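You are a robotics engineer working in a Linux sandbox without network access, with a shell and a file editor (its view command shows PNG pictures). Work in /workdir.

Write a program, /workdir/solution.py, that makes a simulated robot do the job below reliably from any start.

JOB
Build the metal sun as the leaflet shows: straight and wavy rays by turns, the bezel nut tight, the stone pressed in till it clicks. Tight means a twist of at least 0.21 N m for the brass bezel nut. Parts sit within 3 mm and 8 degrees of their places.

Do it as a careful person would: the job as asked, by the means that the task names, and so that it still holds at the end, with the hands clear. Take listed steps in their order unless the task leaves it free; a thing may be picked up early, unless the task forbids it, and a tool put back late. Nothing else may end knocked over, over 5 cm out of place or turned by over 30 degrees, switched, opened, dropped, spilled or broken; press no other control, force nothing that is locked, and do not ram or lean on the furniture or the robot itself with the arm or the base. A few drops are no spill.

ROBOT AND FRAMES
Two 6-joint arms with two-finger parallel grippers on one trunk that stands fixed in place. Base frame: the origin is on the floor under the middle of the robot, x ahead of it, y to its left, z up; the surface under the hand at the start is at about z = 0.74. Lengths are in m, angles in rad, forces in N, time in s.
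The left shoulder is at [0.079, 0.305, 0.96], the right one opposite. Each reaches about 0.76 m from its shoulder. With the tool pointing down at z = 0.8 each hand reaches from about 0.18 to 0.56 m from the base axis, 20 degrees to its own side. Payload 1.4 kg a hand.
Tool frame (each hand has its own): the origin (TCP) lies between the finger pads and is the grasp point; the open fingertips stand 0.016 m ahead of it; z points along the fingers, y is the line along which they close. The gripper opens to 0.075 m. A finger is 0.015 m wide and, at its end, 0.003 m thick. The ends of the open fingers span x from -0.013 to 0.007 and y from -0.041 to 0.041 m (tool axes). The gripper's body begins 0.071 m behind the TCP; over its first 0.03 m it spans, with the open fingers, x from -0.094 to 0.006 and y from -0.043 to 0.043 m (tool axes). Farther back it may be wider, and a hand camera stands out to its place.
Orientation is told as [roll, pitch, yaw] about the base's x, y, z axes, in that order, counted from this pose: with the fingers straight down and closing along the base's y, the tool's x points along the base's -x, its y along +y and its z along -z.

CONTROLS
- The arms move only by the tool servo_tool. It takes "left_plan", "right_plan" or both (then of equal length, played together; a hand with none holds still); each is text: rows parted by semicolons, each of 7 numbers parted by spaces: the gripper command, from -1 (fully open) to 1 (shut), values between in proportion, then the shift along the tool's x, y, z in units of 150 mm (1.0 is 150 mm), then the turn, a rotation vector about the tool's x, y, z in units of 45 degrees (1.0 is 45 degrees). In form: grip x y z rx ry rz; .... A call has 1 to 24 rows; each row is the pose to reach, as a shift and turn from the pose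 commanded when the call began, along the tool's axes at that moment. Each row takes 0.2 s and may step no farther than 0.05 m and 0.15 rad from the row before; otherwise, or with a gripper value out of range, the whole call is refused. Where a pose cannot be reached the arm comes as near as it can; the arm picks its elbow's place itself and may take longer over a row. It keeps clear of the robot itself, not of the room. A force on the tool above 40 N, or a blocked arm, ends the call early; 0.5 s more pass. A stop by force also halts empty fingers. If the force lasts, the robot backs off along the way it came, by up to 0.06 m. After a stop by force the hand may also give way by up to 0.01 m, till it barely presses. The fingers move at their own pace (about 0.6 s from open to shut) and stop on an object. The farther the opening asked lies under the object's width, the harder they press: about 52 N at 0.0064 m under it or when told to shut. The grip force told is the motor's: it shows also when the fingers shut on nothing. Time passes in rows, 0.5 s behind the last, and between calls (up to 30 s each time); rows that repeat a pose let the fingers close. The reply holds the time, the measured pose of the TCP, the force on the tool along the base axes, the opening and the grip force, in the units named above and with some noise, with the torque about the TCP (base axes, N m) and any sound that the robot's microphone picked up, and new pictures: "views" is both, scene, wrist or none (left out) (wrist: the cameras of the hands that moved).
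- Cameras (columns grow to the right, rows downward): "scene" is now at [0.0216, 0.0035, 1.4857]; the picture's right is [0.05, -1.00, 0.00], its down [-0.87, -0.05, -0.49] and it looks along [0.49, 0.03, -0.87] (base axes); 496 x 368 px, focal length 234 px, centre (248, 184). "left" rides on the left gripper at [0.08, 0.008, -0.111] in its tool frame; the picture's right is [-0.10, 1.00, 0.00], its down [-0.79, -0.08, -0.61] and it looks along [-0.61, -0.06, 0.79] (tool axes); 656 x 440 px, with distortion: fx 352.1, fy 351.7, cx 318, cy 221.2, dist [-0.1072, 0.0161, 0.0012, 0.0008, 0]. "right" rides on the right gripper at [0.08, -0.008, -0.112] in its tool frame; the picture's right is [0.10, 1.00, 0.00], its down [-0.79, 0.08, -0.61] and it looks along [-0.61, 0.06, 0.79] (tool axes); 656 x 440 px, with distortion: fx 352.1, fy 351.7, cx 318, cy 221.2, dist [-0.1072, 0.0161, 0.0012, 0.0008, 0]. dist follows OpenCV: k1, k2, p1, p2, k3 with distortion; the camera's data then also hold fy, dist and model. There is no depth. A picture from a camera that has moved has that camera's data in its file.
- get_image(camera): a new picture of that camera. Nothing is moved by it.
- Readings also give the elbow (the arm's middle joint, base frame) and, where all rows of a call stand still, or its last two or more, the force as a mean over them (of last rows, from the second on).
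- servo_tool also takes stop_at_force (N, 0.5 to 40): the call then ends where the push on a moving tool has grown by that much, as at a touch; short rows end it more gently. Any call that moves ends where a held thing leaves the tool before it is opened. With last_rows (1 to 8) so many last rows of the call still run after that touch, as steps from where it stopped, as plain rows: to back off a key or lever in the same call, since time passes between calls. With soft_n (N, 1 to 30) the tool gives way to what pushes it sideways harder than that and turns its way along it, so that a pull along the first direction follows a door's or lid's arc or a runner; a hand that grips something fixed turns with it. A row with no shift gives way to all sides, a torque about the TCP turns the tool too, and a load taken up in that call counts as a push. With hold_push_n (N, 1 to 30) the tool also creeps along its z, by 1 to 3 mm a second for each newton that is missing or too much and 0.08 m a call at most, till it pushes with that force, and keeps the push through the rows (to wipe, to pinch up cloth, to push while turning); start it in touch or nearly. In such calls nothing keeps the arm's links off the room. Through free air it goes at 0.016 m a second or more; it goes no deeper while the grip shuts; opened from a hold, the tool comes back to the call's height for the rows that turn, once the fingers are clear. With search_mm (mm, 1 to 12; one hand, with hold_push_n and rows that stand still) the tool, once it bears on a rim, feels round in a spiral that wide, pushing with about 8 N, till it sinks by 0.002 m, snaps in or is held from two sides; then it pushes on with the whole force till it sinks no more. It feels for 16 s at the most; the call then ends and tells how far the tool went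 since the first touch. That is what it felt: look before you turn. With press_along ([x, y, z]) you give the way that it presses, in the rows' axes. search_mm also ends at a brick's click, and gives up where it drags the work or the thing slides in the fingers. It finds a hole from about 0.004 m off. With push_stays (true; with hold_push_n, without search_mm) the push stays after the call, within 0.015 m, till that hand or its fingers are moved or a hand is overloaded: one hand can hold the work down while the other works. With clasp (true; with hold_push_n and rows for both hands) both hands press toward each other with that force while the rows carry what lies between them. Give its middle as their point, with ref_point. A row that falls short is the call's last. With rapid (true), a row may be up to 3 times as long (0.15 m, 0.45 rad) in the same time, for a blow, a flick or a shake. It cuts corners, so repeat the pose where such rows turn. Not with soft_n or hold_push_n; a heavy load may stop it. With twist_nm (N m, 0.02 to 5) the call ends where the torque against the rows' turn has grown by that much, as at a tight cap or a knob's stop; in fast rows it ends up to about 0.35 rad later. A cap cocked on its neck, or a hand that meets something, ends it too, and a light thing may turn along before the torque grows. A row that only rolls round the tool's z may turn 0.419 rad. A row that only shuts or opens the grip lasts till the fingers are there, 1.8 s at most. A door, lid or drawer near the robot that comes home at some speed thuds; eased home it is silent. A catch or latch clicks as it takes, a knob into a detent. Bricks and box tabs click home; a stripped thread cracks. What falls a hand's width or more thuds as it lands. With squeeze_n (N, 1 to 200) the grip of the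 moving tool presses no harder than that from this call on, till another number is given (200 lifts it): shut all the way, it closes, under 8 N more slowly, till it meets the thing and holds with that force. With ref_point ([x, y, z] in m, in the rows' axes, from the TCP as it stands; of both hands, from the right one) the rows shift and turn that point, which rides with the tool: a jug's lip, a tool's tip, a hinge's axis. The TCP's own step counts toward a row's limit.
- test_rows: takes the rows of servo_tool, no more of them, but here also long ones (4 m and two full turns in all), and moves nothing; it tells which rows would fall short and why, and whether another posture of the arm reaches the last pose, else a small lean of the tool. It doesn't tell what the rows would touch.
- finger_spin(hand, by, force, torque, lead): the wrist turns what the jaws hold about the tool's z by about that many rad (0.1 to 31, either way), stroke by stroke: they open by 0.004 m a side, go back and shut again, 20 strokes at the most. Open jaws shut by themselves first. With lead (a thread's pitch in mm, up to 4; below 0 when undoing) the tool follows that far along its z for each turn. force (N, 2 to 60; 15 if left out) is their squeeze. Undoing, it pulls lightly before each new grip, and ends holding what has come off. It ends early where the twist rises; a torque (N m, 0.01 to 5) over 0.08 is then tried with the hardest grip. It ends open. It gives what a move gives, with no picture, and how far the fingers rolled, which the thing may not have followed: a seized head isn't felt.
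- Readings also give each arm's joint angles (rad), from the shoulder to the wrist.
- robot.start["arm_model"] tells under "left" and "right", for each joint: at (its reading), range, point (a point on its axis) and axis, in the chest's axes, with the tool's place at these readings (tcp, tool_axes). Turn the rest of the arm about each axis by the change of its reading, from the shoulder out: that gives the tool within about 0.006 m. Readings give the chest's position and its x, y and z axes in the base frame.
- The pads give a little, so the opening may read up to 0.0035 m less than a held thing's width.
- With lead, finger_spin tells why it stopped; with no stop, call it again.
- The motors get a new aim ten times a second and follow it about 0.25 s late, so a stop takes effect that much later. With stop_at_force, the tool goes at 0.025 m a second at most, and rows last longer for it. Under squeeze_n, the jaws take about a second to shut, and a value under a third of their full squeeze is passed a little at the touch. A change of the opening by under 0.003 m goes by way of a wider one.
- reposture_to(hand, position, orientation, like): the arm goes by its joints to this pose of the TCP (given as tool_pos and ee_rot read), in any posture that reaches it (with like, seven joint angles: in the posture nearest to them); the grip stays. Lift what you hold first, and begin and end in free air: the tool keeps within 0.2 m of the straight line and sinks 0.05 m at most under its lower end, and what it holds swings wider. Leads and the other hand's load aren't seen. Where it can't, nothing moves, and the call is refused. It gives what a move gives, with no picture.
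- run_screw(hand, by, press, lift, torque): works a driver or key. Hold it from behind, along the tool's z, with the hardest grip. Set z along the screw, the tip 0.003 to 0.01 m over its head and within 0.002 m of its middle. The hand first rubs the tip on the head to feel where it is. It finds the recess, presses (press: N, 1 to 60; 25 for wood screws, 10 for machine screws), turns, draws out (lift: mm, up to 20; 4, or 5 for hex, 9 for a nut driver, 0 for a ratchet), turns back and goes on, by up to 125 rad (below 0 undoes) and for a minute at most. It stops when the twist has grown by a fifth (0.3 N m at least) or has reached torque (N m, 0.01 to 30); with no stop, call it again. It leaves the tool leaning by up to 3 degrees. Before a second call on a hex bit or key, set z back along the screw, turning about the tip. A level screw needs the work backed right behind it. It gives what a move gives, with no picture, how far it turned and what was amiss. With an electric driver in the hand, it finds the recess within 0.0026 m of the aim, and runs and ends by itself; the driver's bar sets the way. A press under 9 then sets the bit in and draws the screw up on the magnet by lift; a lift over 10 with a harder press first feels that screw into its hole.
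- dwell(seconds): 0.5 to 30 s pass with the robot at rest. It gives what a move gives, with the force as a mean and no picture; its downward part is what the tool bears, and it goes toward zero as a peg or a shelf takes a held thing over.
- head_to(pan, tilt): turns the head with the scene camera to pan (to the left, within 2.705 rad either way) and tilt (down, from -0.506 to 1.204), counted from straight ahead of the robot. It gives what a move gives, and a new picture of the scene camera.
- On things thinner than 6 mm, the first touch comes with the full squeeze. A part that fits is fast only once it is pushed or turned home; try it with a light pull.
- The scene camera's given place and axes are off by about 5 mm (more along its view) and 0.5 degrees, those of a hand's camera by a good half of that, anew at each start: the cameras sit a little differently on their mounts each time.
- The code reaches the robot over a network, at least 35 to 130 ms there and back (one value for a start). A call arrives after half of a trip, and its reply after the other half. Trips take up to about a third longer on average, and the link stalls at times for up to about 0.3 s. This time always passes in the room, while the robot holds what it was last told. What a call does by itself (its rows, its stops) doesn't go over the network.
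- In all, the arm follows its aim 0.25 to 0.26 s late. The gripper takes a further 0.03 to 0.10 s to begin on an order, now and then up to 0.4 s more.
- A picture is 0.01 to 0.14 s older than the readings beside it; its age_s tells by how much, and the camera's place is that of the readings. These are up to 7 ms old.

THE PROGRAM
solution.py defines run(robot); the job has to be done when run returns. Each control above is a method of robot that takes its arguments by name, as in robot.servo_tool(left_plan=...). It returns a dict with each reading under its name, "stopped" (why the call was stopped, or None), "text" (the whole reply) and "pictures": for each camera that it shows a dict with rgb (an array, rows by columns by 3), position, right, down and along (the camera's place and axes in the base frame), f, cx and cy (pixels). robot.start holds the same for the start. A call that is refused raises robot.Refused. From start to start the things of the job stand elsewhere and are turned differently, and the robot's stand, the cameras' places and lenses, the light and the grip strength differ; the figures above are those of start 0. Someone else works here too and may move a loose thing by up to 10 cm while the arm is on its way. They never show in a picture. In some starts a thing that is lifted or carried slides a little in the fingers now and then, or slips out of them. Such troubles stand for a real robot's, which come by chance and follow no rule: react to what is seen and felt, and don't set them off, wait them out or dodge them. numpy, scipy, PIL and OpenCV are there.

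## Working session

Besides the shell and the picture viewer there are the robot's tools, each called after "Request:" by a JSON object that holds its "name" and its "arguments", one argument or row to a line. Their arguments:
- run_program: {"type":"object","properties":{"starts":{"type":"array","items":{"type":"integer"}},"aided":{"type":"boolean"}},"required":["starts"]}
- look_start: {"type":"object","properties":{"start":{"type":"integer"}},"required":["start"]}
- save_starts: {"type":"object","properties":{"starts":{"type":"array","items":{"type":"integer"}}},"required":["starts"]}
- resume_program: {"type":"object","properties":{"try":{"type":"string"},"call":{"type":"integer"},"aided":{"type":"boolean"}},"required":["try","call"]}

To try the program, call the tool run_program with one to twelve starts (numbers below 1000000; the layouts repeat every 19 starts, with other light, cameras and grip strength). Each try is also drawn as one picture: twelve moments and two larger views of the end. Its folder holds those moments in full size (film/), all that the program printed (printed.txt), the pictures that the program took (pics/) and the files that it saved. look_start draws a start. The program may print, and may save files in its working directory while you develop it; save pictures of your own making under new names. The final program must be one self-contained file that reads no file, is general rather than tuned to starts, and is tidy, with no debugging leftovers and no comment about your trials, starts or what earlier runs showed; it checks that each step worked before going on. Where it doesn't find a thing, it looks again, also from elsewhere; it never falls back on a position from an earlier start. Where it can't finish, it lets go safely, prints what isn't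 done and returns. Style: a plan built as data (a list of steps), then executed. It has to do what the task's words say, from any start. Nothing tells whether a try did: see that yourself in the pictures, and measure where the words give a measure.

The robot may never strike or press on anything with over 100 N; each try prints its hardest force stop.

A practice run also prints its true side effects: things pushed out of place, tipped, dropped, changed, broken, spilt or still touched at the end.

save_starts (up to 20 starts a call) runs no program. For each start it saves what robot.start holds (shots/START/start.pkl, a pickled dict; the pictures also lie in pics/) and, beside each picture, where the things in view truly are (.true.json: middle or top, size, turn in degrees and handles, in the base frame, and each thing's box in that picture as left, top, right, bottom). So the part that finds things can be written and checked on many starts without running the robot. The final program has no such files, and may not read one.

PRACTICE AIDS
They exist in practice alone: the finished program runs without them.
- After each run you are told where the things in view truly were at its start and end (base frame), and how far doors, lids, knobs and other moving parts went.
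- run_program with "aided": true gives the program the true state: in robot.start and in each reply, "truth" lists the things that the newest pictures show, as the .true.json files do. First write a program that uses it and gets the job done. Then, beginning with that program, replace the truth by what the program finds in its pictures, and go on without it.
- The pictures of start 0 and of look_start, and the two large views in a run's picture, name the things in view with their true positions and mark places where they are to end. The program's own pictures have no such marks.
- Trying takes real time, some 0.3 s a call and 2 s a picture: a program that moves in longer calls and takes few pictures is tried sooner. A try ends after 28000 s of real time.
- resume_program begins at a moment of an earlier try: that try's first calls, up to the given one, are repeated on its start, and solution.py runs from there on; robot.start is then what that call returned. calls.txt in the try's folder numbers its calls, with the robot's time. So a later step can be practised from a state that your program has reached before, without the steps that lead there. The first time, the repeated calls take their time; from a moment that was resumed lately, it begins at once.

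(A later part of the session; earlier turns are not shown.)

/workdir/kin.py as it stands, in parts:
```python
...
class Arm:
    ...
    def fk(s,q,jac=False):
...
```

```bash
cd /workdir; cat > devlib.py <<'E'
import numpy as np, pickle, cv2, time
from scipy.spatial.transform import Rotation as Rot
R0=np.diag([-1.,1,-1])
def rv(v): return Rot.from_rotvec(v).as_matrix()
def rvec(R): return Rot.from_matrix(R).as_rotvec()
def ori(yaw,pitch=0,roll=0): return Rot.from_euler('xyz',np.radians([roll,pitch,yaw])).as_matrix()@R0
class Dev:
    def __init__(s,robot):
        s.r=robot; s.last=robot.start; s.log=[('start',{},robot.start)]
        s.cmd={h:s.pose(h) for h in ('left','right')}; s.grip={'left':-1,'right':-1}
    def pose(s,h):
        return np.array(s.last[h+'_tool_pos']),Rot.from_euler('xyz',s.last[h+'_ee_rot']).as_matrix()@R0
    def call(s,name,tag='',**k):
        r=getattr(s.r,name)(**k)
        s.log.append((name+':'+tag,k,r))
        if 'left_tool_pos' in r: s.last=r
        return r
    def save(s): pickle.dump(s.log,open('log.pkl','wb'))
    def move(s,h,p=None,R=None,g=None,step=0.03,hold=1,tag='',**k):
        p0,Rc=s.cmd[h]
        p=p0 if p is None else np.array(p,float); R=Rc if R is None else R
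        if g is not None: s.grip[h]=g
        d=Rc.T@(p-p0); w=rvec(Rc.T@R)
        n=int(max(1,np.ceil(np.linalg.norm(d)/step),np.ceil(np.linalg.norm(w)/0.14)))
        if n+hold>24:
            s.move(h,p0+(p-p0)/2,Rc@rv(w/2),step=step,hold=0)
            return s.move(h,p,R,step=step,hold=hold,tag=tag,**k)
        fr=[(i+1)/n for i in range(n)]+[1]*hold
        plan='; '.join(' '.join('%.5f'%v for v in [s.grip[h],*(d*f/0.15),*(w*f/(np.pi/4))]) for f in fr)
        r=s.call('servo_tool',tag,**{h+'_plan':plan},**k)
        s.cmd[h]=(p,R)
        pm,Rm=s.pose(h)
        print(tag,h,'cmd',p.round(4),'err',((pm-p)*1000).round(1),'rot',np.degrees(rvec(Rm@R.T)).round(1),'F',r[h+'_force'],'w',r[h+'_gripper_width'],r[h+'_gripper_force'],r['stopped'],'t',r['clock'])
        return r
E
cat > e1.py <<'E'
def run(robot):
    d=Dev(robot)
    try:
        print(robot.test_rows(right_plan='-1 0 0 0.1 0 0 0')['text'])
        r=d.move('right',[0.376,-0.06,0.85],ori(60),views='both',tag='hub1'); print(r['text'])
        d.move('right',[0.376,-0.014,0.80],ori(60),views='wrist',tag='hub2')
        d.move('right',[0.40,0.02,0.80],ori(60,25),views='wrist',tag='hub3')
        d.move('right',[0.376,-0.014,0.85],ori(60),tag='')
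        d.move('right',[0.385,-0.243,0.82],ori(0),views='wrist',tag='ray1')
        d.move('right',[0.385,-0.243,0.77],ori(0),views='wrist',tag='ray2')
        d.move('right',[0.385,-0.243,0.77],ori(80),views='wrist',tag='ray3')
        d.move('right',[0.385,-0.243,0.77],ori(-80),views='wrist',tag='ray4')
        d.move('right',[0.385,-0.243,0.80],ori(0),tag='')
        d.move('right',[0.457,-0.265,0.775],ori(0),views='wrist',tag='wavy')
        d.move('right',[0.447,-0.344,0.79],ori(0),views='wrist',tag='nut')
        d.move('right',[0.395,-0.454,0.78],ori(0),views='wrist',tag='stone')
        d.move('left',[0.467,0.47,0.79],ori(0),views='wrist',tag='plate')
        d.move('right',[0.395,-0.3,0.95],ori(0),tag='')
        d.move('right',[0.60,-0.15,1.0],ori(0,-30),views='both',tag='leaf')
    finally: d.save()
E
cat devlib.py e1.py > solution.py
```

```text
(no output)
```

Request:
{"name": "run_program", "arguments": {
  "starts": [0],
  "aided": true
}}

```text
start 0: the program ran to its end; ended at 33 s after 16 calls; force stops 1, the hardest at 40 N; side effects: none; picture: runs/002_start0/film.png
truly, at the start (base frame, m): sun hub middle [0.376, -0.014, 0.754], turned -94.0 degrees; straight brass ray middle [0.403, 0.302, 0.745], turned 90.0 degrees; wavy copper ray middle [0.457, -0.265, 0.745], turned -83.0 degrees; straight brass ray middle [0.385, -0.243, 0.745], turned -91.0 degrees; wavy copper ray middle [0.41, 0.126, 0.745], turned -173.0 degrees; straight brass ray middle [0.57, -0.011, 0.745], turned -114.0 degrees; wavy copper ray middle [0.306, -0.234, 0.745], turned -67.0 degrees; straight brass ray middle [0.61, -0.128, 0.745], turned -112.0 degrees; wavy copper ray middle [0.585, 0.107, 0.745], turned 6.0 degrees; straight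 brass ray middle [0.454, -0.023, 0.745], turned -88.0 degrees; wavy copper ray middle [0.379, -0.143, 0.745], turned 29.0 degrees; copper face plate middle [0.467, 0.47, 0.747], turned 27.0 degrees; brass bezel nut middle [0.447, -0.344, 0.748], turned -73.0 degrees; turquoise centre stone middle [0.395, -0.454, 0.748], turned 55.0 degrees; polish tin middle [0.42, 0.675, 0.748], turned -98.0 degrees
truly, at the end (base frame, m): sun hub middle [0.376, -0.014, 0.754], turned -94.0 degrees; straight brass ray middle [0.403, 0.302, 0.745], turned 90.0 degrees; wavy copper ray middle [0.457, -0.265, 0.745], turned -83.0 degrees; straight brass ray middle [0.409, -0.25, 0.745], turned -137.0 degrees; wavy copper ray middle [0.41, 0.126, 0.745], turned -173.0 degrees; straight brass ray middle [0.57, -0.011, 0.745], turned -114.0 degrees; wavy copper ray middle [0.303, -0.238, 0.745], turned -80.0 degrees; straight brass ray middle [0.61, -0.128, 0.745], turned -112.0 degrees; wavy copper ray middle [0.585, 0.107, 0.745], turned 6.0 degrees; straight brass ray middle [0.454, -0.023, 0.745], turned -88.0 degrees; wavy copper ray middle [0.379, -0.143, 0.745], turned 29.0 degrees; copper face plate middle [0.467, 0.47, 0.747], turned 27.0 degrees; brass bezel nut middle [0.447, -0.344, 0.748], turned -73.0 degrees; turquoise centre stone middle [0.395, -0.454, 0.748], turned 55.0 degrees; teal mailer lid flap middle [0.45, 0.783, 0.741], turned to -0.0 degrees (shut 90.0, open 0.0); leaflet middle [0.771, -0.097, 0.873], turned -95.0 degrees
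truly, parts that move: teal mailer lid flap turns from 90 (shut) to 0 (open) degrees: -0 at the start, -0 to -0 on the way, -0 at the end
, 1.803, 1.23, 1.595, -0.272]
left_elbow: [0.1108, 0.3139, 1.2219]
right_tool_pos: [0.3761, -0.0602, 0.8529]
right_ee_rot: [0.002, -0.009, 1.035]
right_force: [0.5, -0.2, -0.4]
right_moment: [0.02, -0.01, 0.01]
right_gripper_width: 0.0749
right_gripper_force: 0.1
right_joint angles: [0.684, 0.714, 0.0, 1.363, 1.058, 1.566, -0.349]
right_elbow: [0.2089, -0.1779, 1.1601]
right joints allow a turn about the tool's z of: [2.443, -1.745]
chest position: [0.0001, -0.0002, 0.96]
chest axes: [[1.0, 0.0, 0.0], [0.0, 1.0, 0.0], [0.0, 0.0, 1.0]]
head pan, tilt: [0.052, 1.059]
hub2 right cmd [ 0.376 -0.014  0.8  ] err [-1.7 -3.5  3.6] rot [0.1 0.4 0.1] F [-0.3, -1.6, 0.0] w 0.0749 0.0 None t 4.1
hub3 right cmd [0.4  0.02 0.8 ] err [8.9 1.6 2.9] rot [ 18.3 -12.5   0.4] F [-4.8, -6.2, -0.9] w 0.0749 0.0 None t 5.3
 right cmd [ 0.376 -0.014  0.85 ] err [-21.1 -29.8 -16.3] rot [10.6 -6.1 -0.2] F [3.2, 2.8, 0.1] w 0.0749 0.1 None t 6.9
ray1 right cmd [ 0.385 -0.243  0.82 ] err [ -8.4 -11.1 -48. ] rot [12.9 -8.3  1. ] F [-1.9, 1.6, 5.0] w 0.0749 0.0 None t 9.3
ray2 right cmd [ 0.385 -0.243  0.77 ] err [  1.9  -9.3 -10.9] rot [11.9 -7.6 -1.3] F [-5.2, -1.1, 33.9] w 0.0745 0.2 None t 10.5
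ray3 right cmd [ 0.385 -0.243  0.77 ] err [-30.6 -33.9 -20.7] rot [ 2.9 -1.6 -5.1] F [-9.0, 1.0, 38.0] w 0.0737 0.1 None t 13.3
ray4 right cmd [ 0.385 -0.243  0.77 ] err [ 42.6 -44.2  -1.7] rot [  3.3 -16.2  19.4] F [0.1, 0.1, 2.5] w 0.0749 0.1 stopped in row 20 (right hand): the force on the tool passed its limit at 40 N (the readings are from after the stop); the commanded pose is now the measured one t 17.7
 right cmd [ 0.385 -0.243  0.8  ] err [ 33.9 -44.3 -15.2] rot [  4.4 -15.7  18.1] F [2.5, -1.4, -2.0] w 0.0749 0.0 None t 20.5
wavy right cmd [ 0.457 -0.265  0.775] err [ 38.4 -19.2  12.8] rot [  4.3 -16.5  18.4] F [-3.4, -0.5, -0.4] w 0.0749 0.1 None t 21.9
nut right cmd [ 0.447 -0.344  0.79 ] err [ 62.5 -17.7   6.6] rot [  3.3 -16.1  18.8] F [-2.1, 0.6, 0.0] w 0.0749 0.0 None t 23.4
stone right cmd [ 0.395 -0.454  0.78 ] err [105.6 -26.8  -8.7] rot [  3.1 -16.   18.7] F [-2.5, 1.3, 0.7] w 0.0749 0.0 None t 25.2
plate left cmd [0.467 0.47  0.79 ] err [ 1.2 -0.3  4.1] rot [ 0.9 -0.6 -0.1] F [-2.6, -0.9, -0.2] w 0.0749 0.1 None t 27.8
 right cmd [ 0.395 -0.3    0.95 ] err [ 15.8 -56.6 -18.5] rot [  4.3 -15.9  19.1] F [2.2, -1.2, -0.3] w 0.0749 0.0 None t 30.2
leaf right cmd [ 0.6  -0.15  1.  ] err [-74.8  -8.   40.5] rot [  4.  -14.6  19.3] F [-2.6, -2.2, -1.2] w 0.0749 0.1 None t 32.8
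```

```bash
cd /workdir; ls runs/002_start0 runs/002_start0/pics; head -30 runs/002_start0/printed.txt; cat runs/002_start0/calls.txt | cut -c1-200| head -8; python3 -c "
import pickle
L=pickle.load(open('runs/002_start0/log.pkl','rb'))
print(L[3][2]['text'][:900]); print(L[3][2].keys()); print(L[3][2]['truth'])
"
```

```text
runs/002_start0:
calls.txt
film
film.png
log.pkl
pics
printed.txt
solution.py

runs/002_start0/pics:
000_left.json
000_left.png
000_right.json
000_right.png
000_scene.json
000_scene.png
002_right.json
002_right.png
002_scene.json
002_scene.png
003_right.json
003_right.png
004_right.json
004_right.png
006_right.json
006_right.png
008_right.json
008_right.png
009_right.json
009_right.png
010_right.json
010_right.png
013_right.json
013_right.png
014_right.json
014_right.png
016_right.json
016_right.png
017_left.json
017_left.png
020_right.json
020_right.png
020_scene.json
020_scene.png
every row is in reach
hub1 right cmd [ 0.376 -0.06   0.85 ] err [ 0.1 -0.2  2.9] rot [ 0.5 -0.2 -0.7] F [0.5, -0.2, -0.4] w 0.0749 0.1 None t 2.7
clock: 2.7
left_tool_pos: [0.3029, 0.3856, 0.9535]
left_ee_rot: [0.019, 0.023, 0.005]
left_force: [0.6, -0.3, 0.1]
left_moment: [0.0, 0.02, -0.02]
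left_gripper_width: 0.0749
left_gripper_force: 0.1
left_joint angles: [-0.278, 0.126, 0.0, 1.803, 1.23, 1.595, -0.272]
left_elbow: [0.1108, 0.3139, 1.2219]
right_tool_pos: [0.3761, -0.0602, 0.8529]
right_ee_rot: [0.002, -0.009, 1.035]
right_force: [0.5, -0.2, -0.4]
right_moment: [0.02, -0.01, 0.01]
right_gripper_width: 0.0749
right_gripper_force: 0.1
right_joint angles: [0.684, 0.714, 0.0, 1.363, 1.058, 1.566, -0.349]
right_elbow: [0.2089, -0.1779, 1.1601]
right joints allow a turn about the tool's z of: [2.443, -1.745]
chest position: [0.0001, -0.0002, 0.96]
chest axes: [[1.0, 0.0, 0.0], [0.0, 1.0, 0.0], [0.0, 0.0, 1.0]]
head pan, tilt: [0.052, 1.059]
hub2 right cmd [ 0.376 -0.014  0.8  ] err [-1.7 -3.5  3.6] rot [0.1 0.4 0.1] F [-0.3, -1.6, 0.0] w 0.0749 0.0 None t 4.1
hub3 right cmd [0.4  0.02 0.8 ] err [8.9 1.6 2.9] rot [ 18.3 -12.5   0.4] F [-4.8, -6.2, -0.9] w 0.0749 0.0 None t 5.3
 right cmd [ 0.376 -0.014  0.85 ] err [-21.1 -29.8 -16.3] rot [10.6 -6.1 -0.2] F [3.2, 2.8, 0.1] w 0.0749 0.1 None t 6.9
ray1 right cmd [ 0.385 -0.243  0.82 ] err [ -8.4 -11.1 -48. ] rot [12.9 -8.3  1. ] F [-1.9, 1.6, 5.0] w 0.0749 0.0 None t 9.3
ray2 right cmd [ 0.385 -0.243  0.77 ] err [  1.9  -9.3 -10.9] rot [11.9 -7.6 -1.3] F [-5.2, -1.1, 33.9] w 0.0745 0.2 None t 10.5
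ray3 right cmd [ 0.385 -0.243  0.77 ] err [-30.6 -33.9 -20.7] rot [ 2.9 -1.6 -5.1] F [-9.0, 1.0, 38.0] w 0.0737 0.1 None t 13.3
ray4 right cmd [ 0.385 -0.243  0.77 ] err [ 42.6 -44.2  -1.7] rot [  3.3 -16.2  19.4] F [0.1, 0.1, 2.5] w 0.0749 0.1 stopped in row 20 (right hand): the force on the tool passed its limit at 40 N (the readings are from after the stop); the commanded pose is now the measured one t 17.7
1 0.1 s test_rows
2 2.7 s servo_tool
3 4.1 s servo_tool
4 5.3 s servo_tool
5 6.9 s servo_tool
6 9.3 s servo_tool
7 10.5 s servo_tool
8 13.3 s servo_tool
clock: 5.3
left_tool_pos: [0.3029, 0.3855, 0.9535]
left_ee_rot: [0.019, 0.023, 0.005]
left_force: [-0.2, -0.2, 0.0]
left_moment: [0.02, 0.0, 0.04]
left_gripper_width: 0.0749
left_gripper_force: 0.1
left_joint angles: [-0.276, 0.126, 0.0, 1.803, 1.23, 1.595, -0.272]
left_elbow: [0.1108, 0.3139, 1.2219]
right_tool_pos: [0.4089, 0.0216, 0.8029]
right_ee_rot: [-0.03, 0.05, 1.047]
right_force: [-4.8, -6.2, -0.9]
right_moment: [0.33, -0.27, 0.04]
right_gripper_width: 0.0749
right_gripper_force: 0.0
right_joint angles: [0.784, 1.302, 0.0, 0.466, 1.415, 1.613, -0.264]
right_elbow: [0.254, -0.106, 1.0301]
right hand out of reach, approached as far as the arm can: row 3 (row 3: joint 4 at its end (1 is at the shoulder); short by 0.013 m and 0.14 rad)
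right joints allow a turn about the tool's z of: [2.269, -1.745]
chest position: [0.0001, -0.0002, 0.96]
chest axes: [[1.0, 0.0, 0.0], [0.0, 1.0, 0.0
dict_keys(['stopped', 'text', 'clock', 'left_tool_pos', 'left_ee_rot', 'left_force', 'left_moment', 'left_gripper_width', 'left_gripper_force', 'left_joint angles', 'left_elbow', 'right_tool_pos', 'right_ee_rot', 'right_force', 'right_moment', 'right_gripper_width', 'right_gripper_force', 'right_joint angles', 'right_elbow', 'right hand out of reach, approached as far as the arm can', "right joints allow a turn about the tool's z of", 'chest position', 'chest axes', 'head pan, tilt', 'truth', 'pictures'])
[{'name': 'sun hub', 'centre': [0.376, -0.014, 0.754], 'size': [0.092, 0.092, 0.029], 'yaw': -94.0, 'tilt': 0, 'foot_top_z': [0.74, 0.769]}, {'name': 'straight brass ray', 'centre': [0.403, 0.302, 0.745], 'size': [0.087, 0.018, 0.01], 'yaw': 90.0, 'tilt': 0, 'foot_top_z': [0.74, 0.751]}, {'name': 'wavy copper ray', 'centre': [0.457, -0.265, 0.745], 'size': [0.077, 0.023, 0.01], 'yaw': -83.0, 'tilt': 0, 'foot_top_z': [0.74, 0.75]}, {'name': 'straight brass ray', 'centre': [0.385, -0.243, 0.745], 'size': [0.087, 0.018, 0.01], 'yaw': -91.0, 'tilt': 0, 'foot_top_z': [0.74, 0.751]}, {'name': 'wavy copper ray', 'centre': [0.41, 0.126, 0.745], 'size': [0.077, 0.023, 0.01], 'yaw': -173.0, 'tilt': 0, 'foot_top_z': [0.74, 0.75]}, {'name': 'straight brass ray', 'centre': [0.57, -0.011, 0.745], 'size': [0.087, 0.018, 0.01], 'yaw': -114.0, 'tilt': 0, 'foot_top_z': [0.74, 0.751]}, {'name': 'wavy copper ray', 'centre': [0.306, -0.234, 0.745], 'size': [0.077, 0.023, 0.01], 'yaw': -67.0, 'tilt': 0, 'foot_top_z': [0.74, 0.75]}, {'name': 'straight brass ray', 'centre': [0.61, -0.128, 0.745], 'size': [0.087, 0.018, 0.01], 'yaw': -112.0, 'tilt':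 0, 'foot_top_z': [0.74, 0.751]}, {'name': 'wavy copper ray', 'centre': [0.585, 0.107, 0.745], 'size': [0.077, 0.023, 0.01], 'yaw': 6.0, 'tilt': 0, 'foot_top_z': [0.74, 0.75]}, {'name': 'straight brass ray', 'centre': [0.454, -0.023, 0.745], 'size': [0.087, 0.018, 0.01], 'yaw': -88.0, 'tilt': 0, 'foot_top_z': [0.74, 0.751]}, {'name': 'wavy copper ray', 'centre': [0.379, -0.143, 0.745], 'size': [0.077, 0.023, 0.01], 'yaw': 29.0, 'tilt': 0, 'foot_top_z': [0.74, 0.75]}, {'name': 'copper face plate', 'centre': [0.467, 0.47, 0.747], 'size': [0.09, 0.09, 0.014], 'yaw': 27.0, 'tilt': 0, 'foot_top_z': [0.74, 0.753]}, {'name': 'leaflet', 'centre': [0.771, -0.097, 0.873], 'size': [0.42, 0.193, 0.265], 'yaw': -95.0, 'tilt': 0, 'foot_top_z': [0.74, 1.005]}, {'name': 'polish tin', 'centre': [0.42, 0.675, 0.748], 'size': [0.052, 0.052, 0.017], 'yaw': -98.0, 'tilt': 0, 'foot_top_z': [0.74, 0.757]}]
```

```bash
cd /workdir; cat > mont.py <<'E'
import sys
from PIL import Image, ImageDraw
def mont(files,out,cols=2,scale=1,crop=None):
    ims=[]
    for f in files:
        im=Image.open(f).convert('RGB')
        if crop: im=im.crop(crop)
        im=im.resize((int(im.width*scale),int(im.height*scale)),Image.BICUBIC)
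        ImageDraw.Draw(im).text((2,2),f.split('/')[-1],fill=(255,0,255)); ims.append(im)
    w=max(i.width for i in ims);h=max(i.height for i in ims)
    W=Image.new('RGB',(w*cols,h*((len(ims)+cols-1)//cols)))
    for i,im in enumerate(ims): W.paste(im,((i%cols)*w,(i//cols)*h))
    W.save(out)
if __name__=='__main__':
    a=sys.argv
    crop=tuple(map(int,a[4].split(','))) if a[4]!='-' else None
    mont(a[5:],a[1],int(a[2]),float(a[3]),crop)
E
P=runs/002_start0/pics; python3 mont.py v/a.png 2 1 - $P/002_right.png $P/003_right.png $P/004_right.png $P/006_right.png $P/008_right.png $P/017_left.png
```

```text
(no output)
```

View /workdir/v/a.png

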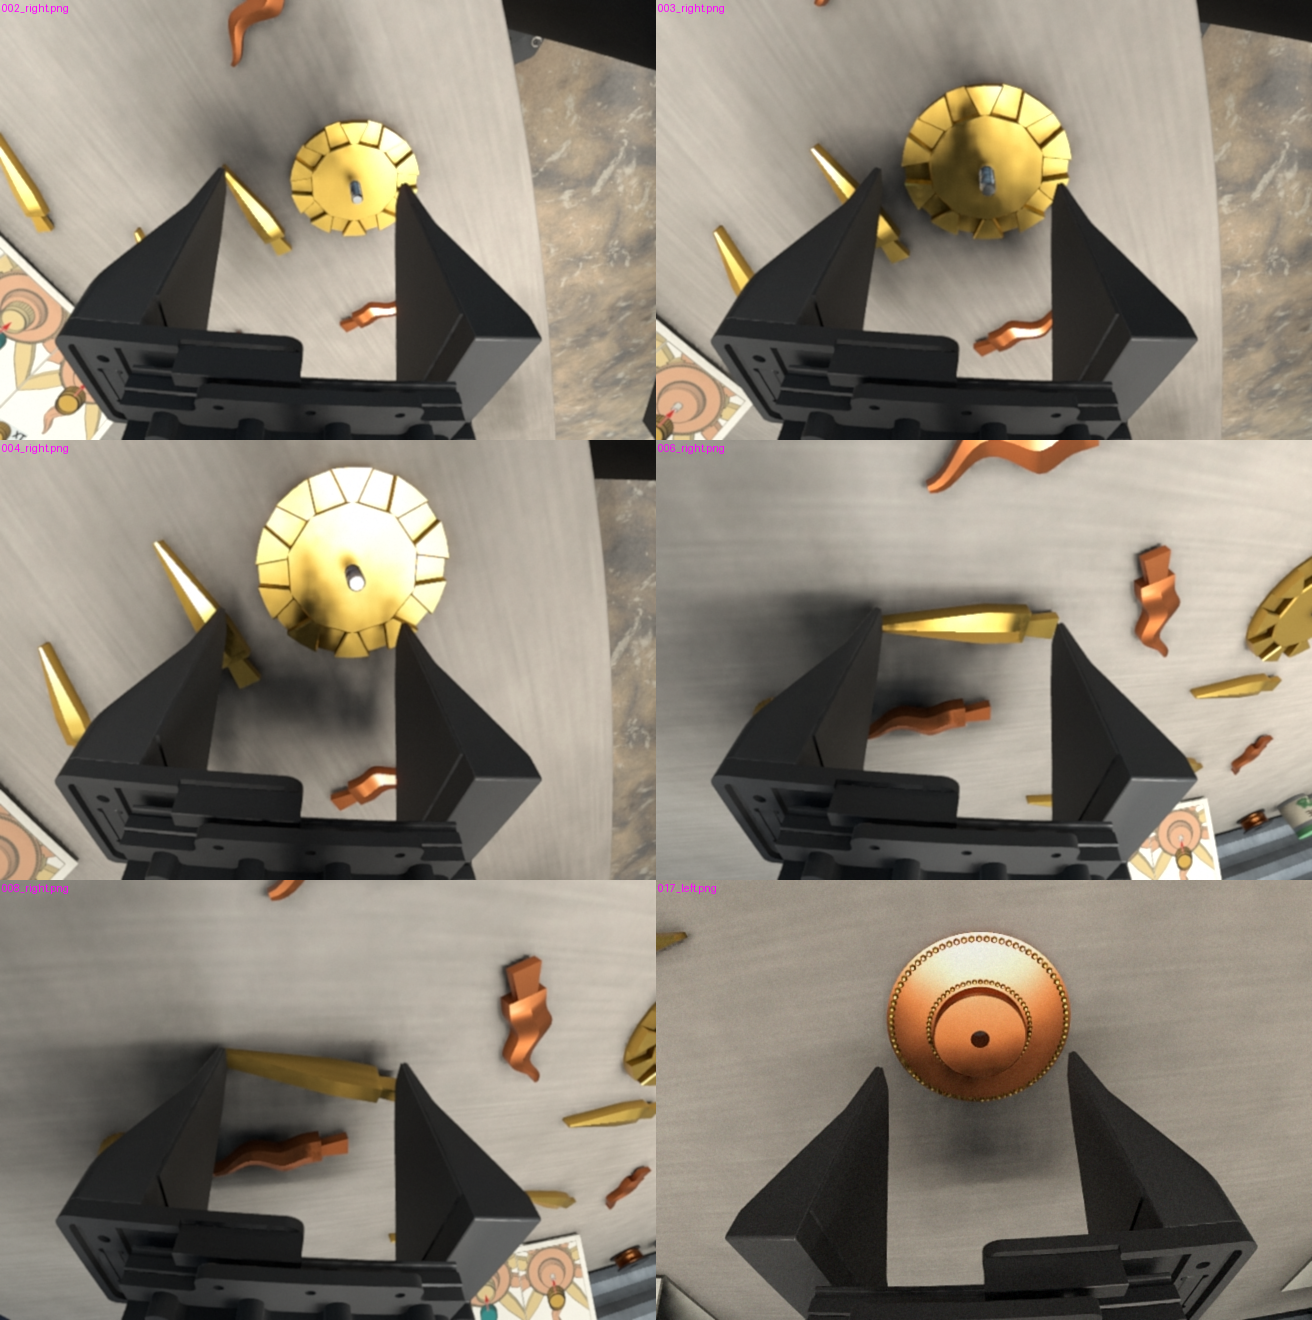

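```bash
cd /workdir; P=runs/002_start0/pics; python3 mont.py v/a.png 1 4.5 230,70,430,250 $P/003_right.png;  python3 mont.py v/b.png 1 4.5 240,15,460,225 $P/004_right.png; python3 mont.py v/c.png 2 1 - $P/010_right.png $P/013_right.png $P/016_right.png $P/020_right.png
```

```text
(no output)
```

View /workdir/v/a.png

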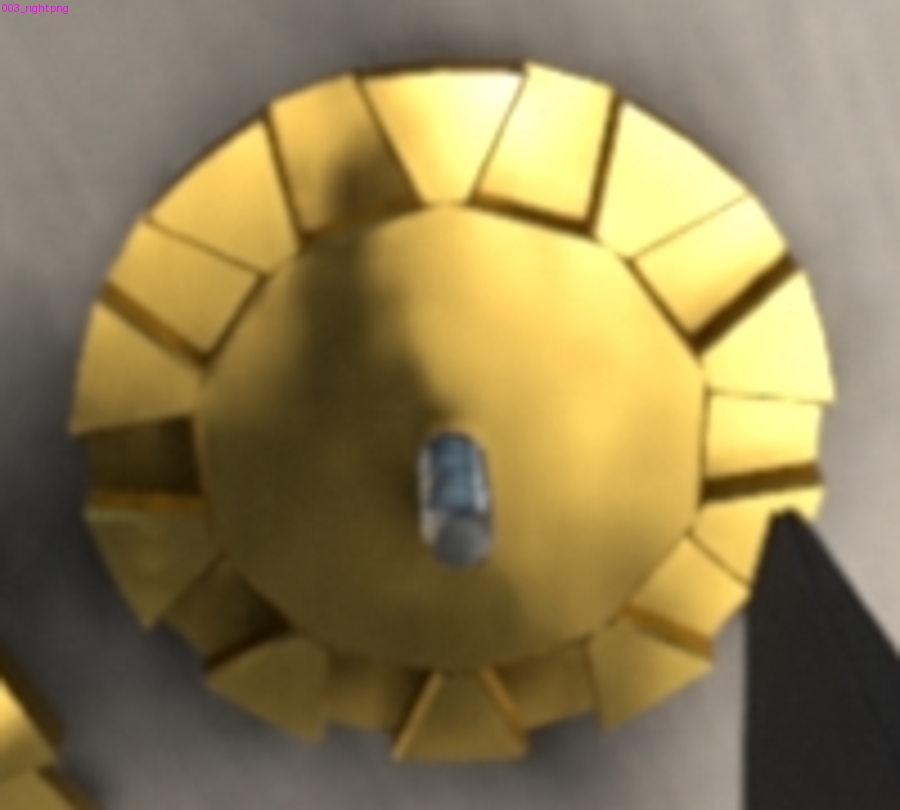

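View /workdir/v/c.png

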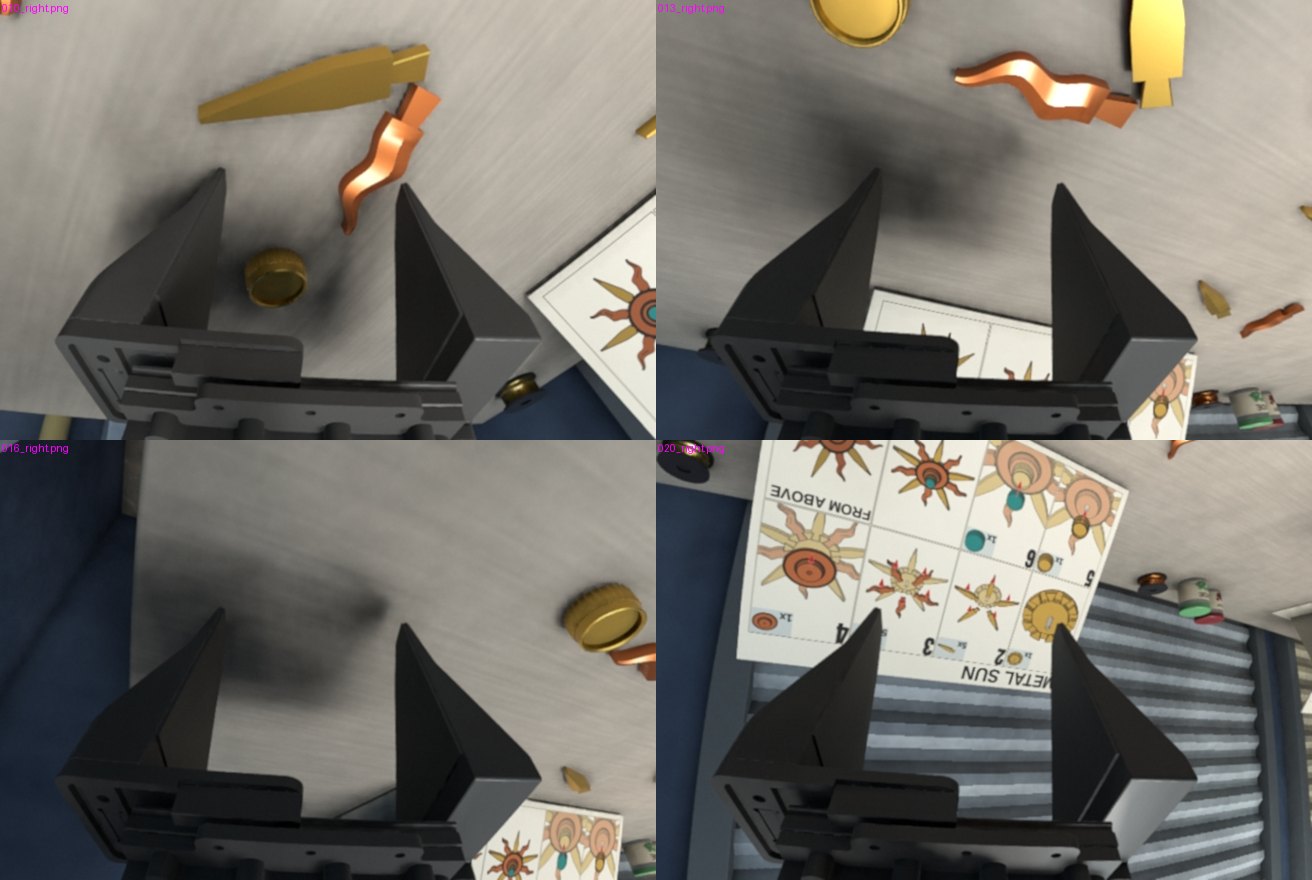

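```bash
cd /workdir; python3 -c "
from kin import *
L=pickle.load(open('runs/002_start0/log.pkl','rb'))
a=Arm(L[0][2]['arm_model']['right'])
for n,k,r in L:
    if 'right_tool_pos' not in r: continue
    q=np.array(r['right_joint angles'])[[0,1,3,4,5,6]]
    p,R=a.fk(q); Rm=Rot.from_euler('xyz',r['right_ee_rot']).as_matrix()@R0
    s=''
    if 'right' in r.get('pictures',{}):
        c=r['pictures']['right']; Rc=np.array([c['right'],c['down'],c['along']]).T
        s=(Rm.T@(c['position']-r['right_tool_pos'])).round(4),Rot.from_matrix(Rm.T@Rc).as_rotvec().round(4)
    print(n,((p-r['right_tool_pos'])*1000).round(1),Rot.from_matrix(R@Rm.T).as_rotvec().round(4),s)
for s in range(6):
    r=pickle.load(open(f'shots/{s}/start.pkl','rb'))
    for h in ['left','right']:
        Rm=Rot.from_euler('xyz',r[h+'_ee_rot']).as_matrix()@R0
        c=r['pictures'][h]; Rc=np.array([c['right'],c['down'],c['along']]).T
        print(s,h,(Rm.T@(c['position']-r[h+'_tool_pos'])).round(4),Rot.from_matrix(Rm.T@Rc).as_rotvec().round(3),c['f'],c['fy'],c['cx'],c['cy'],c['dist'],r['pictures']['scene']['f'],r['pictures']['scene']['position'])
"
```

```text
start [-0.  -0.2 -0.1] [-0.0014 -0.0014 -0.0001] (array([ 0.0808, -0.0077, -0.1111]), array([-0.5361, -0.4835,  1.4147]))
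servo_tool:hub1 [ 0.2 -0.3 -0.3] [-0.0009  0.0008 -0.002 ] (array([ 0.0802, -0.0072, -0.1109]), array([-0.5354, -0.484 ,  1.4146]))
servo_tool:hub2 [-0.5  0.2 -0.1] [-0.0007 -0.0013 -0.    ] (array([ 0.0802, -0.0066, -0.1112]), array([-0.5358, -0.4858,  1.4148]))
servo_tool:hub3 [-0.1  0.1  0.4] [-0.0009  0.0005  0.0011] (array([ 0.0799, -0.0072, -0.1112]), array([-0.5359, -0.4828,  1.414 ]))
servo_tool: [-0.1  0.1 -0.2] [0.0014 0.0004 0.0001] 
servo_tool:ray1 [ 0.3 -0.1  0.1] [ 0.0002 -0.0013  0.0003] (array([ 0.081 , -0.0078, -0.1113]), array([-0.5356, -0.4818,  1.4161]))
servo_tool:ray2 [0.1 0.3 0.3] [ 0.0014 -0.0008  0.001 ] (array([ 0.0808, -0.0077, -0.1114]), array([-0.536 , -0.4822,  1.4155]))
servo_tool:ray3 [-0.1 -0.3  0. ] [-0.0011 -0.0011  0.0013] (array([ 0.0802, -0.0073, -0.1112]), array([-0.5347, -0.4854,  1.4138]))
servo_tool:ray4 [0.2 0.3 0.1] [-0.0007 -0.0009  0.0014] (array([ 0.0807, -0.0082, -0.1115]), array([-0.5335, -0.482 ,  1.4154]))
servo_tool: [ 0.2 -0.1  0.4] [ 0.001  -0.0005 -0.0007] 
servo_tool:wavy [-0.   0.4  0.4] [-0.0004  0.0002  0.0012] (array([ 0.0804, -0.0075, -0.1113]), array([-0.5357, -0.4816,  1.4149]))
servo_tool:nut [ 0.1 -0.3  0.8] [-0.0009 -0.0012 -0.0013] (array([ 0.0805, -0.0071, -0.1116]), array([-0.5348, -0.4846,  1.4153]))
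servo_tool:stone [ 0.2 -0.6  0.4] [-0.0001 -0.0001  0.0002] (array([ 0.0808, -0.0078, -0.1113]), array([-0.5352, -0.4817,  1.4148]))
servo_tool:plate [ 0.1 -0.5  0.4] [-0.0001 -0.0001  0.0002] 
servo_tool: [ 0.1 -0.1  0.3] [ 0.0004 -0.0006 -0.0006] 
servo_tool:leaf [ 0.3 -0.3 -0.1] [-0.0002 -0.     -0.0006] (array([ 0.0803, -0.0073, -0.1116]), array([-0.536 , -0.483 ,  1.4165]))
0 left [ 0.0802  0.0088 -0.1113] [-0.499 -0.546  1.602] 352.1 351.7 318.0 221.2 [-0.1072  0.0161  0.0012  0.0008  0.    ] 233.6 [0.0216 0.0035 1.4857]
0 right [ 0.0808 -0.0077 -0.1111] [-0.536 -0.483  1.415] 352.1 351.7 318.0 221.2 [-0.1072  0.0161  0.0012  0.0008  0.    ] 233.6 [0.0216 0.0035 1.4857]
1 left [ 0.0806  0.0087 -0.1115] [-0.496 -0.548  1.602] 352.1 351.7 318.0 221.2 [-0.1072  0.0161  0.0012  0.0008  0.    ] 212.0 [0.0308 0.0104 1.4968]
1 right [ 0.0805 -0.008  -0.111 ] [-0.533 -0.484  1.415] 352.1 351.7 318.0 221.2 [-0.1072  0.0161  0.0012  0.0008  0.    ] 212.0 [0.0308 0.0104 1.4968]
2 left [ 0.0797  0.0088 -0.112 ] [-0.496 -0.549  1.601] 352.1 351.7 318.0 221.2 [-0.1072  0.0161  0.0012  0.0008  0.    ] 247.1 [ 2.1300e-02 -1.0000e-03  1.4853e+00]
2 right [ 0.0809 -0.0071 -0.1108] [-0.534 -0.486  1.415] 352.1 351.7 318.0 221.2 [-0.1072  0.0161  0.0012  0.0008  0.    ] 247.1 [ 2.1300e-02 -1.0000e-03  1.4853e+00]
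3 left [ 0.0805  0.0084 -0.1118] [-0.495 -0.546  1.602] 352.1 351.7 318.0 221.2 [-0.1072  0.0161  0.0012  0.0008  0.    ] 185.1 [0.0353 0.0061 1.5027]
3 right [ 0.0807 -0.008  -0.1111] [-0.532 -0.482  1.416] 352.1 351.7 318.0 221.2 [-0.1072  0.0161  0.0012  0.0008  0.    ] 185.1 [0.0353 0.0061 1.5027]
4 left [ 0.08    0.0068 -0.1116] [-0.496 -0.547  1.603] 352.1 351.7 318.0 221.2 [-0.1072  0.0161  0.0012  0.0008  0.    ] 197.3 [ 2.2300e-02 -1.3000e-03  1.4864e+00]
4 right [ 0.0792 -0.008  -0.1111] [-0.532 -0.484  1.418] 352.1 351.7 318.0 221.2 [-0.1072  0.0161  0.0012  0.0008  0.    ] 197.3 [ 2.2300e-02 -1.3000e-03  1.4864e+00]
5 left [ 0.0795  0.0077 -0.1114] [-0.495 -0.549  1.602] 352.1 351.7 318.0 221.2 [-0.1072  0.0161  0.0012  0.0008  0.    ] 185.2 [ 0.027  -0.0015  1.4914]
5 right [ 0.0795 -0.0073 -0.111 ] [-0.531 -0.484  1.416] 352.1 351.7 318.0 221.2 [-0.1072  0.0161  0.0012  0.0008  0.    ] 185.2 [ 0.027  -0.0015  1.4914]
```

```bash
cd /workdir; cat > devlib.py <<'E'
import numpy as np, pickle, cv2, time
from scipy.spatial.transform import Rotation as Rot
np.set_printoptions(suppress=True,linewidth=200)
R0=np.diag([-1.,1,-1])
def rv(v): return Rot.from_rotvec(v).as_matrix()
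def rvec(R): return Rot.from_matrix(R).as_rotvec()
def ori(yaw,pitch=0,roll=0): return Rot.from_euler('xyz',np.radians([roll,pitch,yaw])).as_matrix()@R0
IDX=[0,1,3,4,5,6]
class Arm:
    def __init__(s,m,chest=(0,0,0.96)):
        s.at=np.array(m['at'])[IDX]; s.rng=np.array(m['range'])[IDX]
        s.pt=np.array(m['point'])[IDX]+chest; s.ax=np.array(m['axis'])[IDX]; s.ax/=np.linalg.norm(s.ax,axis=1)[:,None]
        s.tcp=np.array(m['tcp'])+chest; s.R=Rot.from_matrix(np.array(m['tool_axes']).T).as_matrix()
    def fk(s,q,jac=False):
        R=np.eye(3); t=np.zeros(3); A=[];P=[]
        Rs=Rot.from_rotvec(s.ax*(q-s.at)[:,None]).as_matrix()
        for i in range(6):
            A.append(R@s.ax[i]); P.append(R@s.pt[i]+t)
            t=t+R@(s.pt[i]-Rs[i]@s.pt[i]); R=R@Rs[i]
        p=R@s.tcp+t; Rt=R@s.R
        if jac:
            A=np.array(A);P=np.array(P)
            return p,Rt,np.vstack([np.cross(A,p-P).T,A.T])
        return p,Rt
    def ik(s,p,R,q0=None,margin=0.05):
        q=s.at.copy() if q0 is None else q0.copy()
        lo=s.rng[:,0]+margin; hi=s.rng[:,1]-margin; lo[2]=0.3
        for it in range(80):
            p1,R1,J=s.fk(q,True)
            e=np.r_[p-p1,rvec(R@R1.T)]
            if np.abs(e).max()<1e-6: return q,True
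            dq=np.linalg.solve(J.T@J+1e-5*np.eye(6),J.T@e)
            dq*=min(1,0.4/np.abs(dq).max())
            q=np.clip(q+dq,lo,hi)
        return q,False
class Dev:
    def __init__(s,robot):
        s.r=robot; s.last=robot.start; s.log=[('start',{},robot.start)]
        am=robot.start.get('arm_model') or pickle.load(open('/workdir/shots/0/start.pkl','rb'))['arm_model']
        s.arm={h:Arm(am[h]) for h in ('left','right')}
        s.cmd={h:s.pose(h) for h in ('left','right')}; s.grip={'left':-1,'right':-1}
    def pose(s,h):
        return np.array(s.last[h+'_tool_pos']),Rot.from_euler('xyz',s.last[h+'_ee_rot']).as_matrix()@R0
    def q(s,h): return np.array(s.last[h+'_joint angles'])[IDX]
    def call(s,name,tag='',**k):
        r=getattr(s.r,name)(**k)
        s.log.append((name+':'+tag,k,r))
        if 'left_tool_pos' in r: s.last=r
        return r
    def save(s): pickle.dump(s.log,open('log.pkl','wb'))
    def play(s,h,poses,tag='',**k):
        while poses:
            part,poses=poses[:24],poses[24:]
            p0,Rc=s.cmd[h]
            plan='; '.join(' '.join('%.6f'%v for v in [s.grip[h],*(Rc.T@(p-p0)/0.15),*(rvec(Rc.T@R)/(np.pi/4))]) for p,R in part)
            kk={a:b for a,b in k.items() if not (poses and a=='views')}
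            r=s.call('servo_tool',tag,**{h+'_plan':plan},**kk)
            p,R=s.cmd[h]=part[-1]
            if r['stopped']: s.cmd[h]=s.pose(h); break
        pm,Rm=s.pose(h)
        qc,_=s.arm[h].ik(p,R,s.q(h))
        print(len(s.log)-1,tag,h[0],'cmd',p.round(4),'err',((pm-p)*1000).round(1),'rot',np.degrees(rvec(Rm@R.T)).round(1),'dq',((s.q(h)-qc)*1000).round(0),'F',r[h+'_force'],'w',r[h+'_gripper_width'],r[h+'_gripper_force'],r['stopped'] or '','t',r['clock'],[v for a,v in r.items() if 'reach' in a or 'sound' in a or 'hear' in a] or '')
        return r
    def move(s,h,p=None,R=None,g=None,step=0.03,hold=1,tag='',**k):
        p0,Rc=s.cmd[h]
        p=p0 if p is None else np.array(p,float); R=Rc if R is None else R
        if g is not None: s.grip[h]=g
        A=s.arm[h]
        q0,_=A.ik(p0,Rc,s.q(h),0.0)
        q1,ok=A.ik(p,R,q0)
        if not ok:
            for q6 in (-1.5,0,1.5):
                qs=A.at.copy(); qs[5]=q6; q1,ok=A.ik(p,R,qs)
                if ok: break
        if not ok: print('UNREACHABLE',tag,p); return None
        d=p-p0; w=rvec(Rc.T@R)
        if np.abs(q1-q0).max()<0.4:
            n=int(max(1,np.ceil(np.linalg.norm(d)/step),np.ceil(np.linalg.norm(w)/0.13)))
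            poses=[(p0+d*(i+1)/n,Rc@rv(w*(i+1)/n)) for i in range(n)]
        else:
            n=1
            while True:
                poses=[A.fk(q0+(q1-q0)*i/n) for i in range(n+1)]
                if all(np.linalg.norm(a[0]-b[0])<step and np.linalg.norm(rvec(a[1].T@b[1]))<0.13 for a,b in zip(poses,poses[1:])): break
                n+=1
            poses=poses[1:]
            zmin=min(p0[2],p[2])
            poses=[(np.r_[a[:2],max(a[2],zmin)],b) for a,b in poses]
        return s.play(h,poses+[(p,R)]*hold,tag,**k)
E
cat > e2.py <<'E'
def run(robot):
    d=Dev(robot)
    def side(h,tgt,yaw,tag,dist=0.055,zc=0.785,pitch=-42):
        R=ori(yaw,pitch); u=np.array([np.cos(np.radians(yaw)),np.sin(np.radians(yaw)),0])
        cam=np.r_[tgt,zc]-u*dist
        p=cam-R@np.array([0.08,0.008 if h=='left' else -0.008,-0.111])
        print('tcp',p)
        if d.move(h,p+[0,0,0.07],R) is None: return
        d.move(h,p,R,views='wrist',tag=tag)
        d.move(h,p+[0,0,0.07],R)
    try:
        side('right',[0.376,-0.014],55,'hubside',0.095,0.80,-45)
        side('right',[0.385,-0.23],0,'rayside',0.06,0.795,-45)
        side('right',[0.457,-0.25],5,'wavyside',0.06,0.795,-45)
        side('right',[0.447,-0.344],-5,'nutside',0.06,0.795,-45)
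        side('right',[0.395,-0.454],-25,'stoneside',0.06,0.795,-45)
        side('left',[0.467,0.47],20,'plateside',0.09,0.80,-45)
        side('left',[0.403,0.29],0,'rayside2',0.06,0.795,-45)
        d.move('left',[0.35,0.3,0.85],ori(0),tag='fine')
        for ax in range(3):
            for st in [1,1,1,1,1,1,1,-1,-1,-1,-1,-1,-1,-1,-1,-1,-1,1,1,1]:
                p=d.cmd['left'][0].copy(); p[ax]+=st*0.001
                d.move('left',p,hold=0)
    finally: d.save()
E
cat devlib.py e2.py > solution.py
```

```text
(no output)
```

Request:
{"name": "run_program", "arguments": {
  "starts": [0],
  "aided": true
}}

```text
start 0: the program ran to its end; ended at 86 s after 82 calls; force stops 0; side effects: none; picture: runs/003_start0/film.png
truly, at the start (base frame, m): sun hub middle [0.376, -0.014, 0.754], turned -94.0 degrees; straight brass ray middle [0.403, 0.302, 0.745], turned 90.0 degrees; wavy copper ray middle [0.457, -0.265, 0.745], turned -83.0 degrees; straight brass ray middle [0.385, -0.243, 0.745], turned -91.0 degrees; wavy copper ray middle [0.41, 0.126, 0.745], turned -173.0 degrees; straight brass ray middle [0.57, -0.011, 0.745], turned -114.0 degrees; wavy copper ray middle [0.306, -0.234, 0.745], turned -67.0 degrees; straight brass ray middle [0.61, -0.128, 0.745], turned -112.0 degrees; wavy copper ray middle [0.585, 0.107, 0.745], turned 6.0 degrees; straight brass ray middle [0.454, -0.023, 0.745], turned -88.0 degrees; wavy copper ray middle [0.379, -0.143, 0.745], turned 29.0 degrees; copper face plate middle [0.467, 0.47, 0.747], turned 27.0 degrees; brass bezel nut middle [0.447, -0.344, 0.748], turned -73.0 degrees; turquoise centre stone middle [0.395, -0.454, 0.748], turned 55.0 degrees; polish tin middle [0.42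, 0.675, 0.748], turned -98.0 degrees
truly, at the end (base frame, m): sun hub middle [0.376, -0.014, 0.754], turned -94.0 degrees; straight brass ray middle [0.403, 0.302, 0.745], turned 90.0 degrees; wavy copper ray middle [0.457, -0.265, 0.745], turned -83.0 degrees; straight brass ray middle [0.385, -0.243, 0.745], turned -91.0 degrees; wavy copper ray middle [0.41, 0.126, 0.745], turned -173.0 degrees; straight brass ray middle [0.57, -0.011, 0.745], turned -114.0 degrees; wavy copper ray middle [0.306, -0.234, 0.745], turned -67.0 degrees; straight brass ray middle [0.61, -0.128, 0.745], turned -112.0 degrees; wavy copper ray middle [0.585, 0.107, 0.745], turned 6.0 degrees; straight brass ray middle [0.454, -0.023, 0.745], turned -88.0 degrees; wavy copper ray middle [0.379, -0.143, 0.745], turned 29.0 degrees; copper face plate middle [0.467, 0.47, 0.747], turned 27.0 degrees; brass bezel nut middle [0.447, -0.344, 0.748], turned -73.0 degrees; turquoise centre stone middle [0.395, -0.454, 0.748], turned 55.0 degrees; brass wire spool middle [0.86, -0.43, 0.753], turned 90.0 degrees
truly, parts that move: teal mailer lid flap turns from 90 (shut) to 0 (open) degrees: -0 at the start, -0 to -0 on the way, -0 at the end
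0. -11.  10.  -2.] F [0.1, 0.4, -0.8] w 0.0749 0.0  t 72.6 
66  l cmd [0.35  0.3   0.854] err [-1.9  1.5 -5.6] rot [ 0.6  0.6 -0.1] dq [  2.  14.  10. -13.  10.  -2.] F [2.5, -0.5, -1.3] w 0.0749 0.1  t 73.4 
67  l cmd [0.35  0.3   0.855] err [-2.4  1.3 -6.4] rot [ 0.6  0.7 -0.2] dq [  2.  15.  12. -13.  10.  -2.] F [0.1, -0.5, -2.1] w 0.0749 0.1  t 74.2 
68  l cmd [0.35  0.3   0.856] err [-3.1  0.8 -6.8] rot [ 0.6  0.9 -0.2] dq [  3.  15.  12. -11.  10.  -0.] F [-0.9, -0.2, -2.4] w 0.0749 0.1  t 75.0 
69  l cmd [0.35  0.3   0.857] err [-2.7  0.7 -6.9] rot [ 0.6  0.9 -0.2] dq [  3.  17.  11. -12.  10.  -2.] F [0.9, 0.6, -2.0] w 0.0749 0.0  t 75.8 
70  l cmd [0.35  0.3   0.856] err [-2.2  0.7 -5.9] rot [ 0.6  0.7 -0.2] dq [ 3. 15.  9. -9. 10. -0.] F [2.9, 0.4, -0.6] w 0.0749 0.0  t 76.6 
71  l cmd [0.35  0.3   0.855] err [-2.2  1.2 -5.1] rot [ 0.6  0.8 -0.2] dq [ 2. 13.  7. -6. 10. -2.] F [0.0, -1.6, -0.6] w 0.0749 0.0  t 77.4 
72  l cmd [0.35  0.3   0.854] err [-1.8  1.1 -4. ] rot [ 0.6  0.8 -0.2] dq [ 2. 12.  5. -2. 10. -0.] F [-0.5, -1.0, -1.1] w 0.0749 0.0  t 78.2 
73  l cmd [0.35  0.3   0.853] err [-1.8  1.6 -3. ] rot [ 0.6  0.7 -0.1] dq [-0. 10.  3. -0. 10. -2.] F [1.5, 0.0, 0.0] w 0.0749 0.1  t 79.0 
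74  l cmd [0.35  0.3   0.852] err [-1.5  1.6 -2.1] rot [ 0.6  0.7 -0.1] dq [-0.  8.  1.  4. 10. -2.] F [-1.0, -0.1, -0.2] w 0.0749 0.1  t 79.8 
75  l cmd [0.35  0.3   0.851] err [-1.5  1.6 -1.1] rot [ 0.6  0.7 -0.1] dq [-0.  6. -1.  7. 10. -2.] F [1.3, -1.1, -0.1] w 0.0749 0.0  t 80.6 
76  l cmd [0.35 0.3  0.85] err [-1.4  1.6 -0.3] rot [ 0.6  0.7 -0.1] dq [-0.  5. -3.  9. 10. -2.] F [0.2, -0.5, 0.5] w 0.0749 0.1  t 81.4 
77  l cmd [0.35  0.3   0.849] err [-1.4  1.5  0.7] rot [ 0.6  0.6 -0.1] dq [-0.  3. -5. 13. 10. -2.] F [0.5, -0.5, 0.0] w 0.0749 0.0  t 82.2 
78  l cmd [0.35  0.3   0.848] err [-0.7  1.1  1.4] rot [ 0.6  0.4 -0.2] dq [ 2.  3. -7. 14. 10. -2.] F [1.3, 0.7, 1.6] w 0.0749 0.0  t 83.0 
79  l cmd [0.35  0.3   0.847] err [-0.6  1.4  2.3] rot [ 0.6  0.4 -0.1] dq [ 2. -1. -9. 15. 10. -2.] F [1.0, -0.2, 0.1] w 0.0749 0.0  t 83.8 
80  l cmd [0.35  0.3   0.848] err [-0.7  1.4  1.3] rot [ 0.6  0.4 -0.1] dq [ 2.  1. -7. 12. 10. -2.] F [1.2, -1.2, 0.2] w 0.0749 0.2  t 84.6 
81  l cmd [0.35  0.3   0.849] err [-0.8  1.1  0.4] rot [ 0.6  0.4 -0.2] dq [ 2.  3. -5. 10. 10. -2.] F [1.7, 0.5, 0.6] w 0.0749 0.1  t 85.3 
82  l cmd [0.35 0.3  0.85] err [-1.   0.8 -0.4] rot [ 0.5  0.5 -0.2] dq [ 3.  5. -3.  6.  9. -0.] F [0.8, -1.0, -0.7] w 0.0749 0.1  t 86.2
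```

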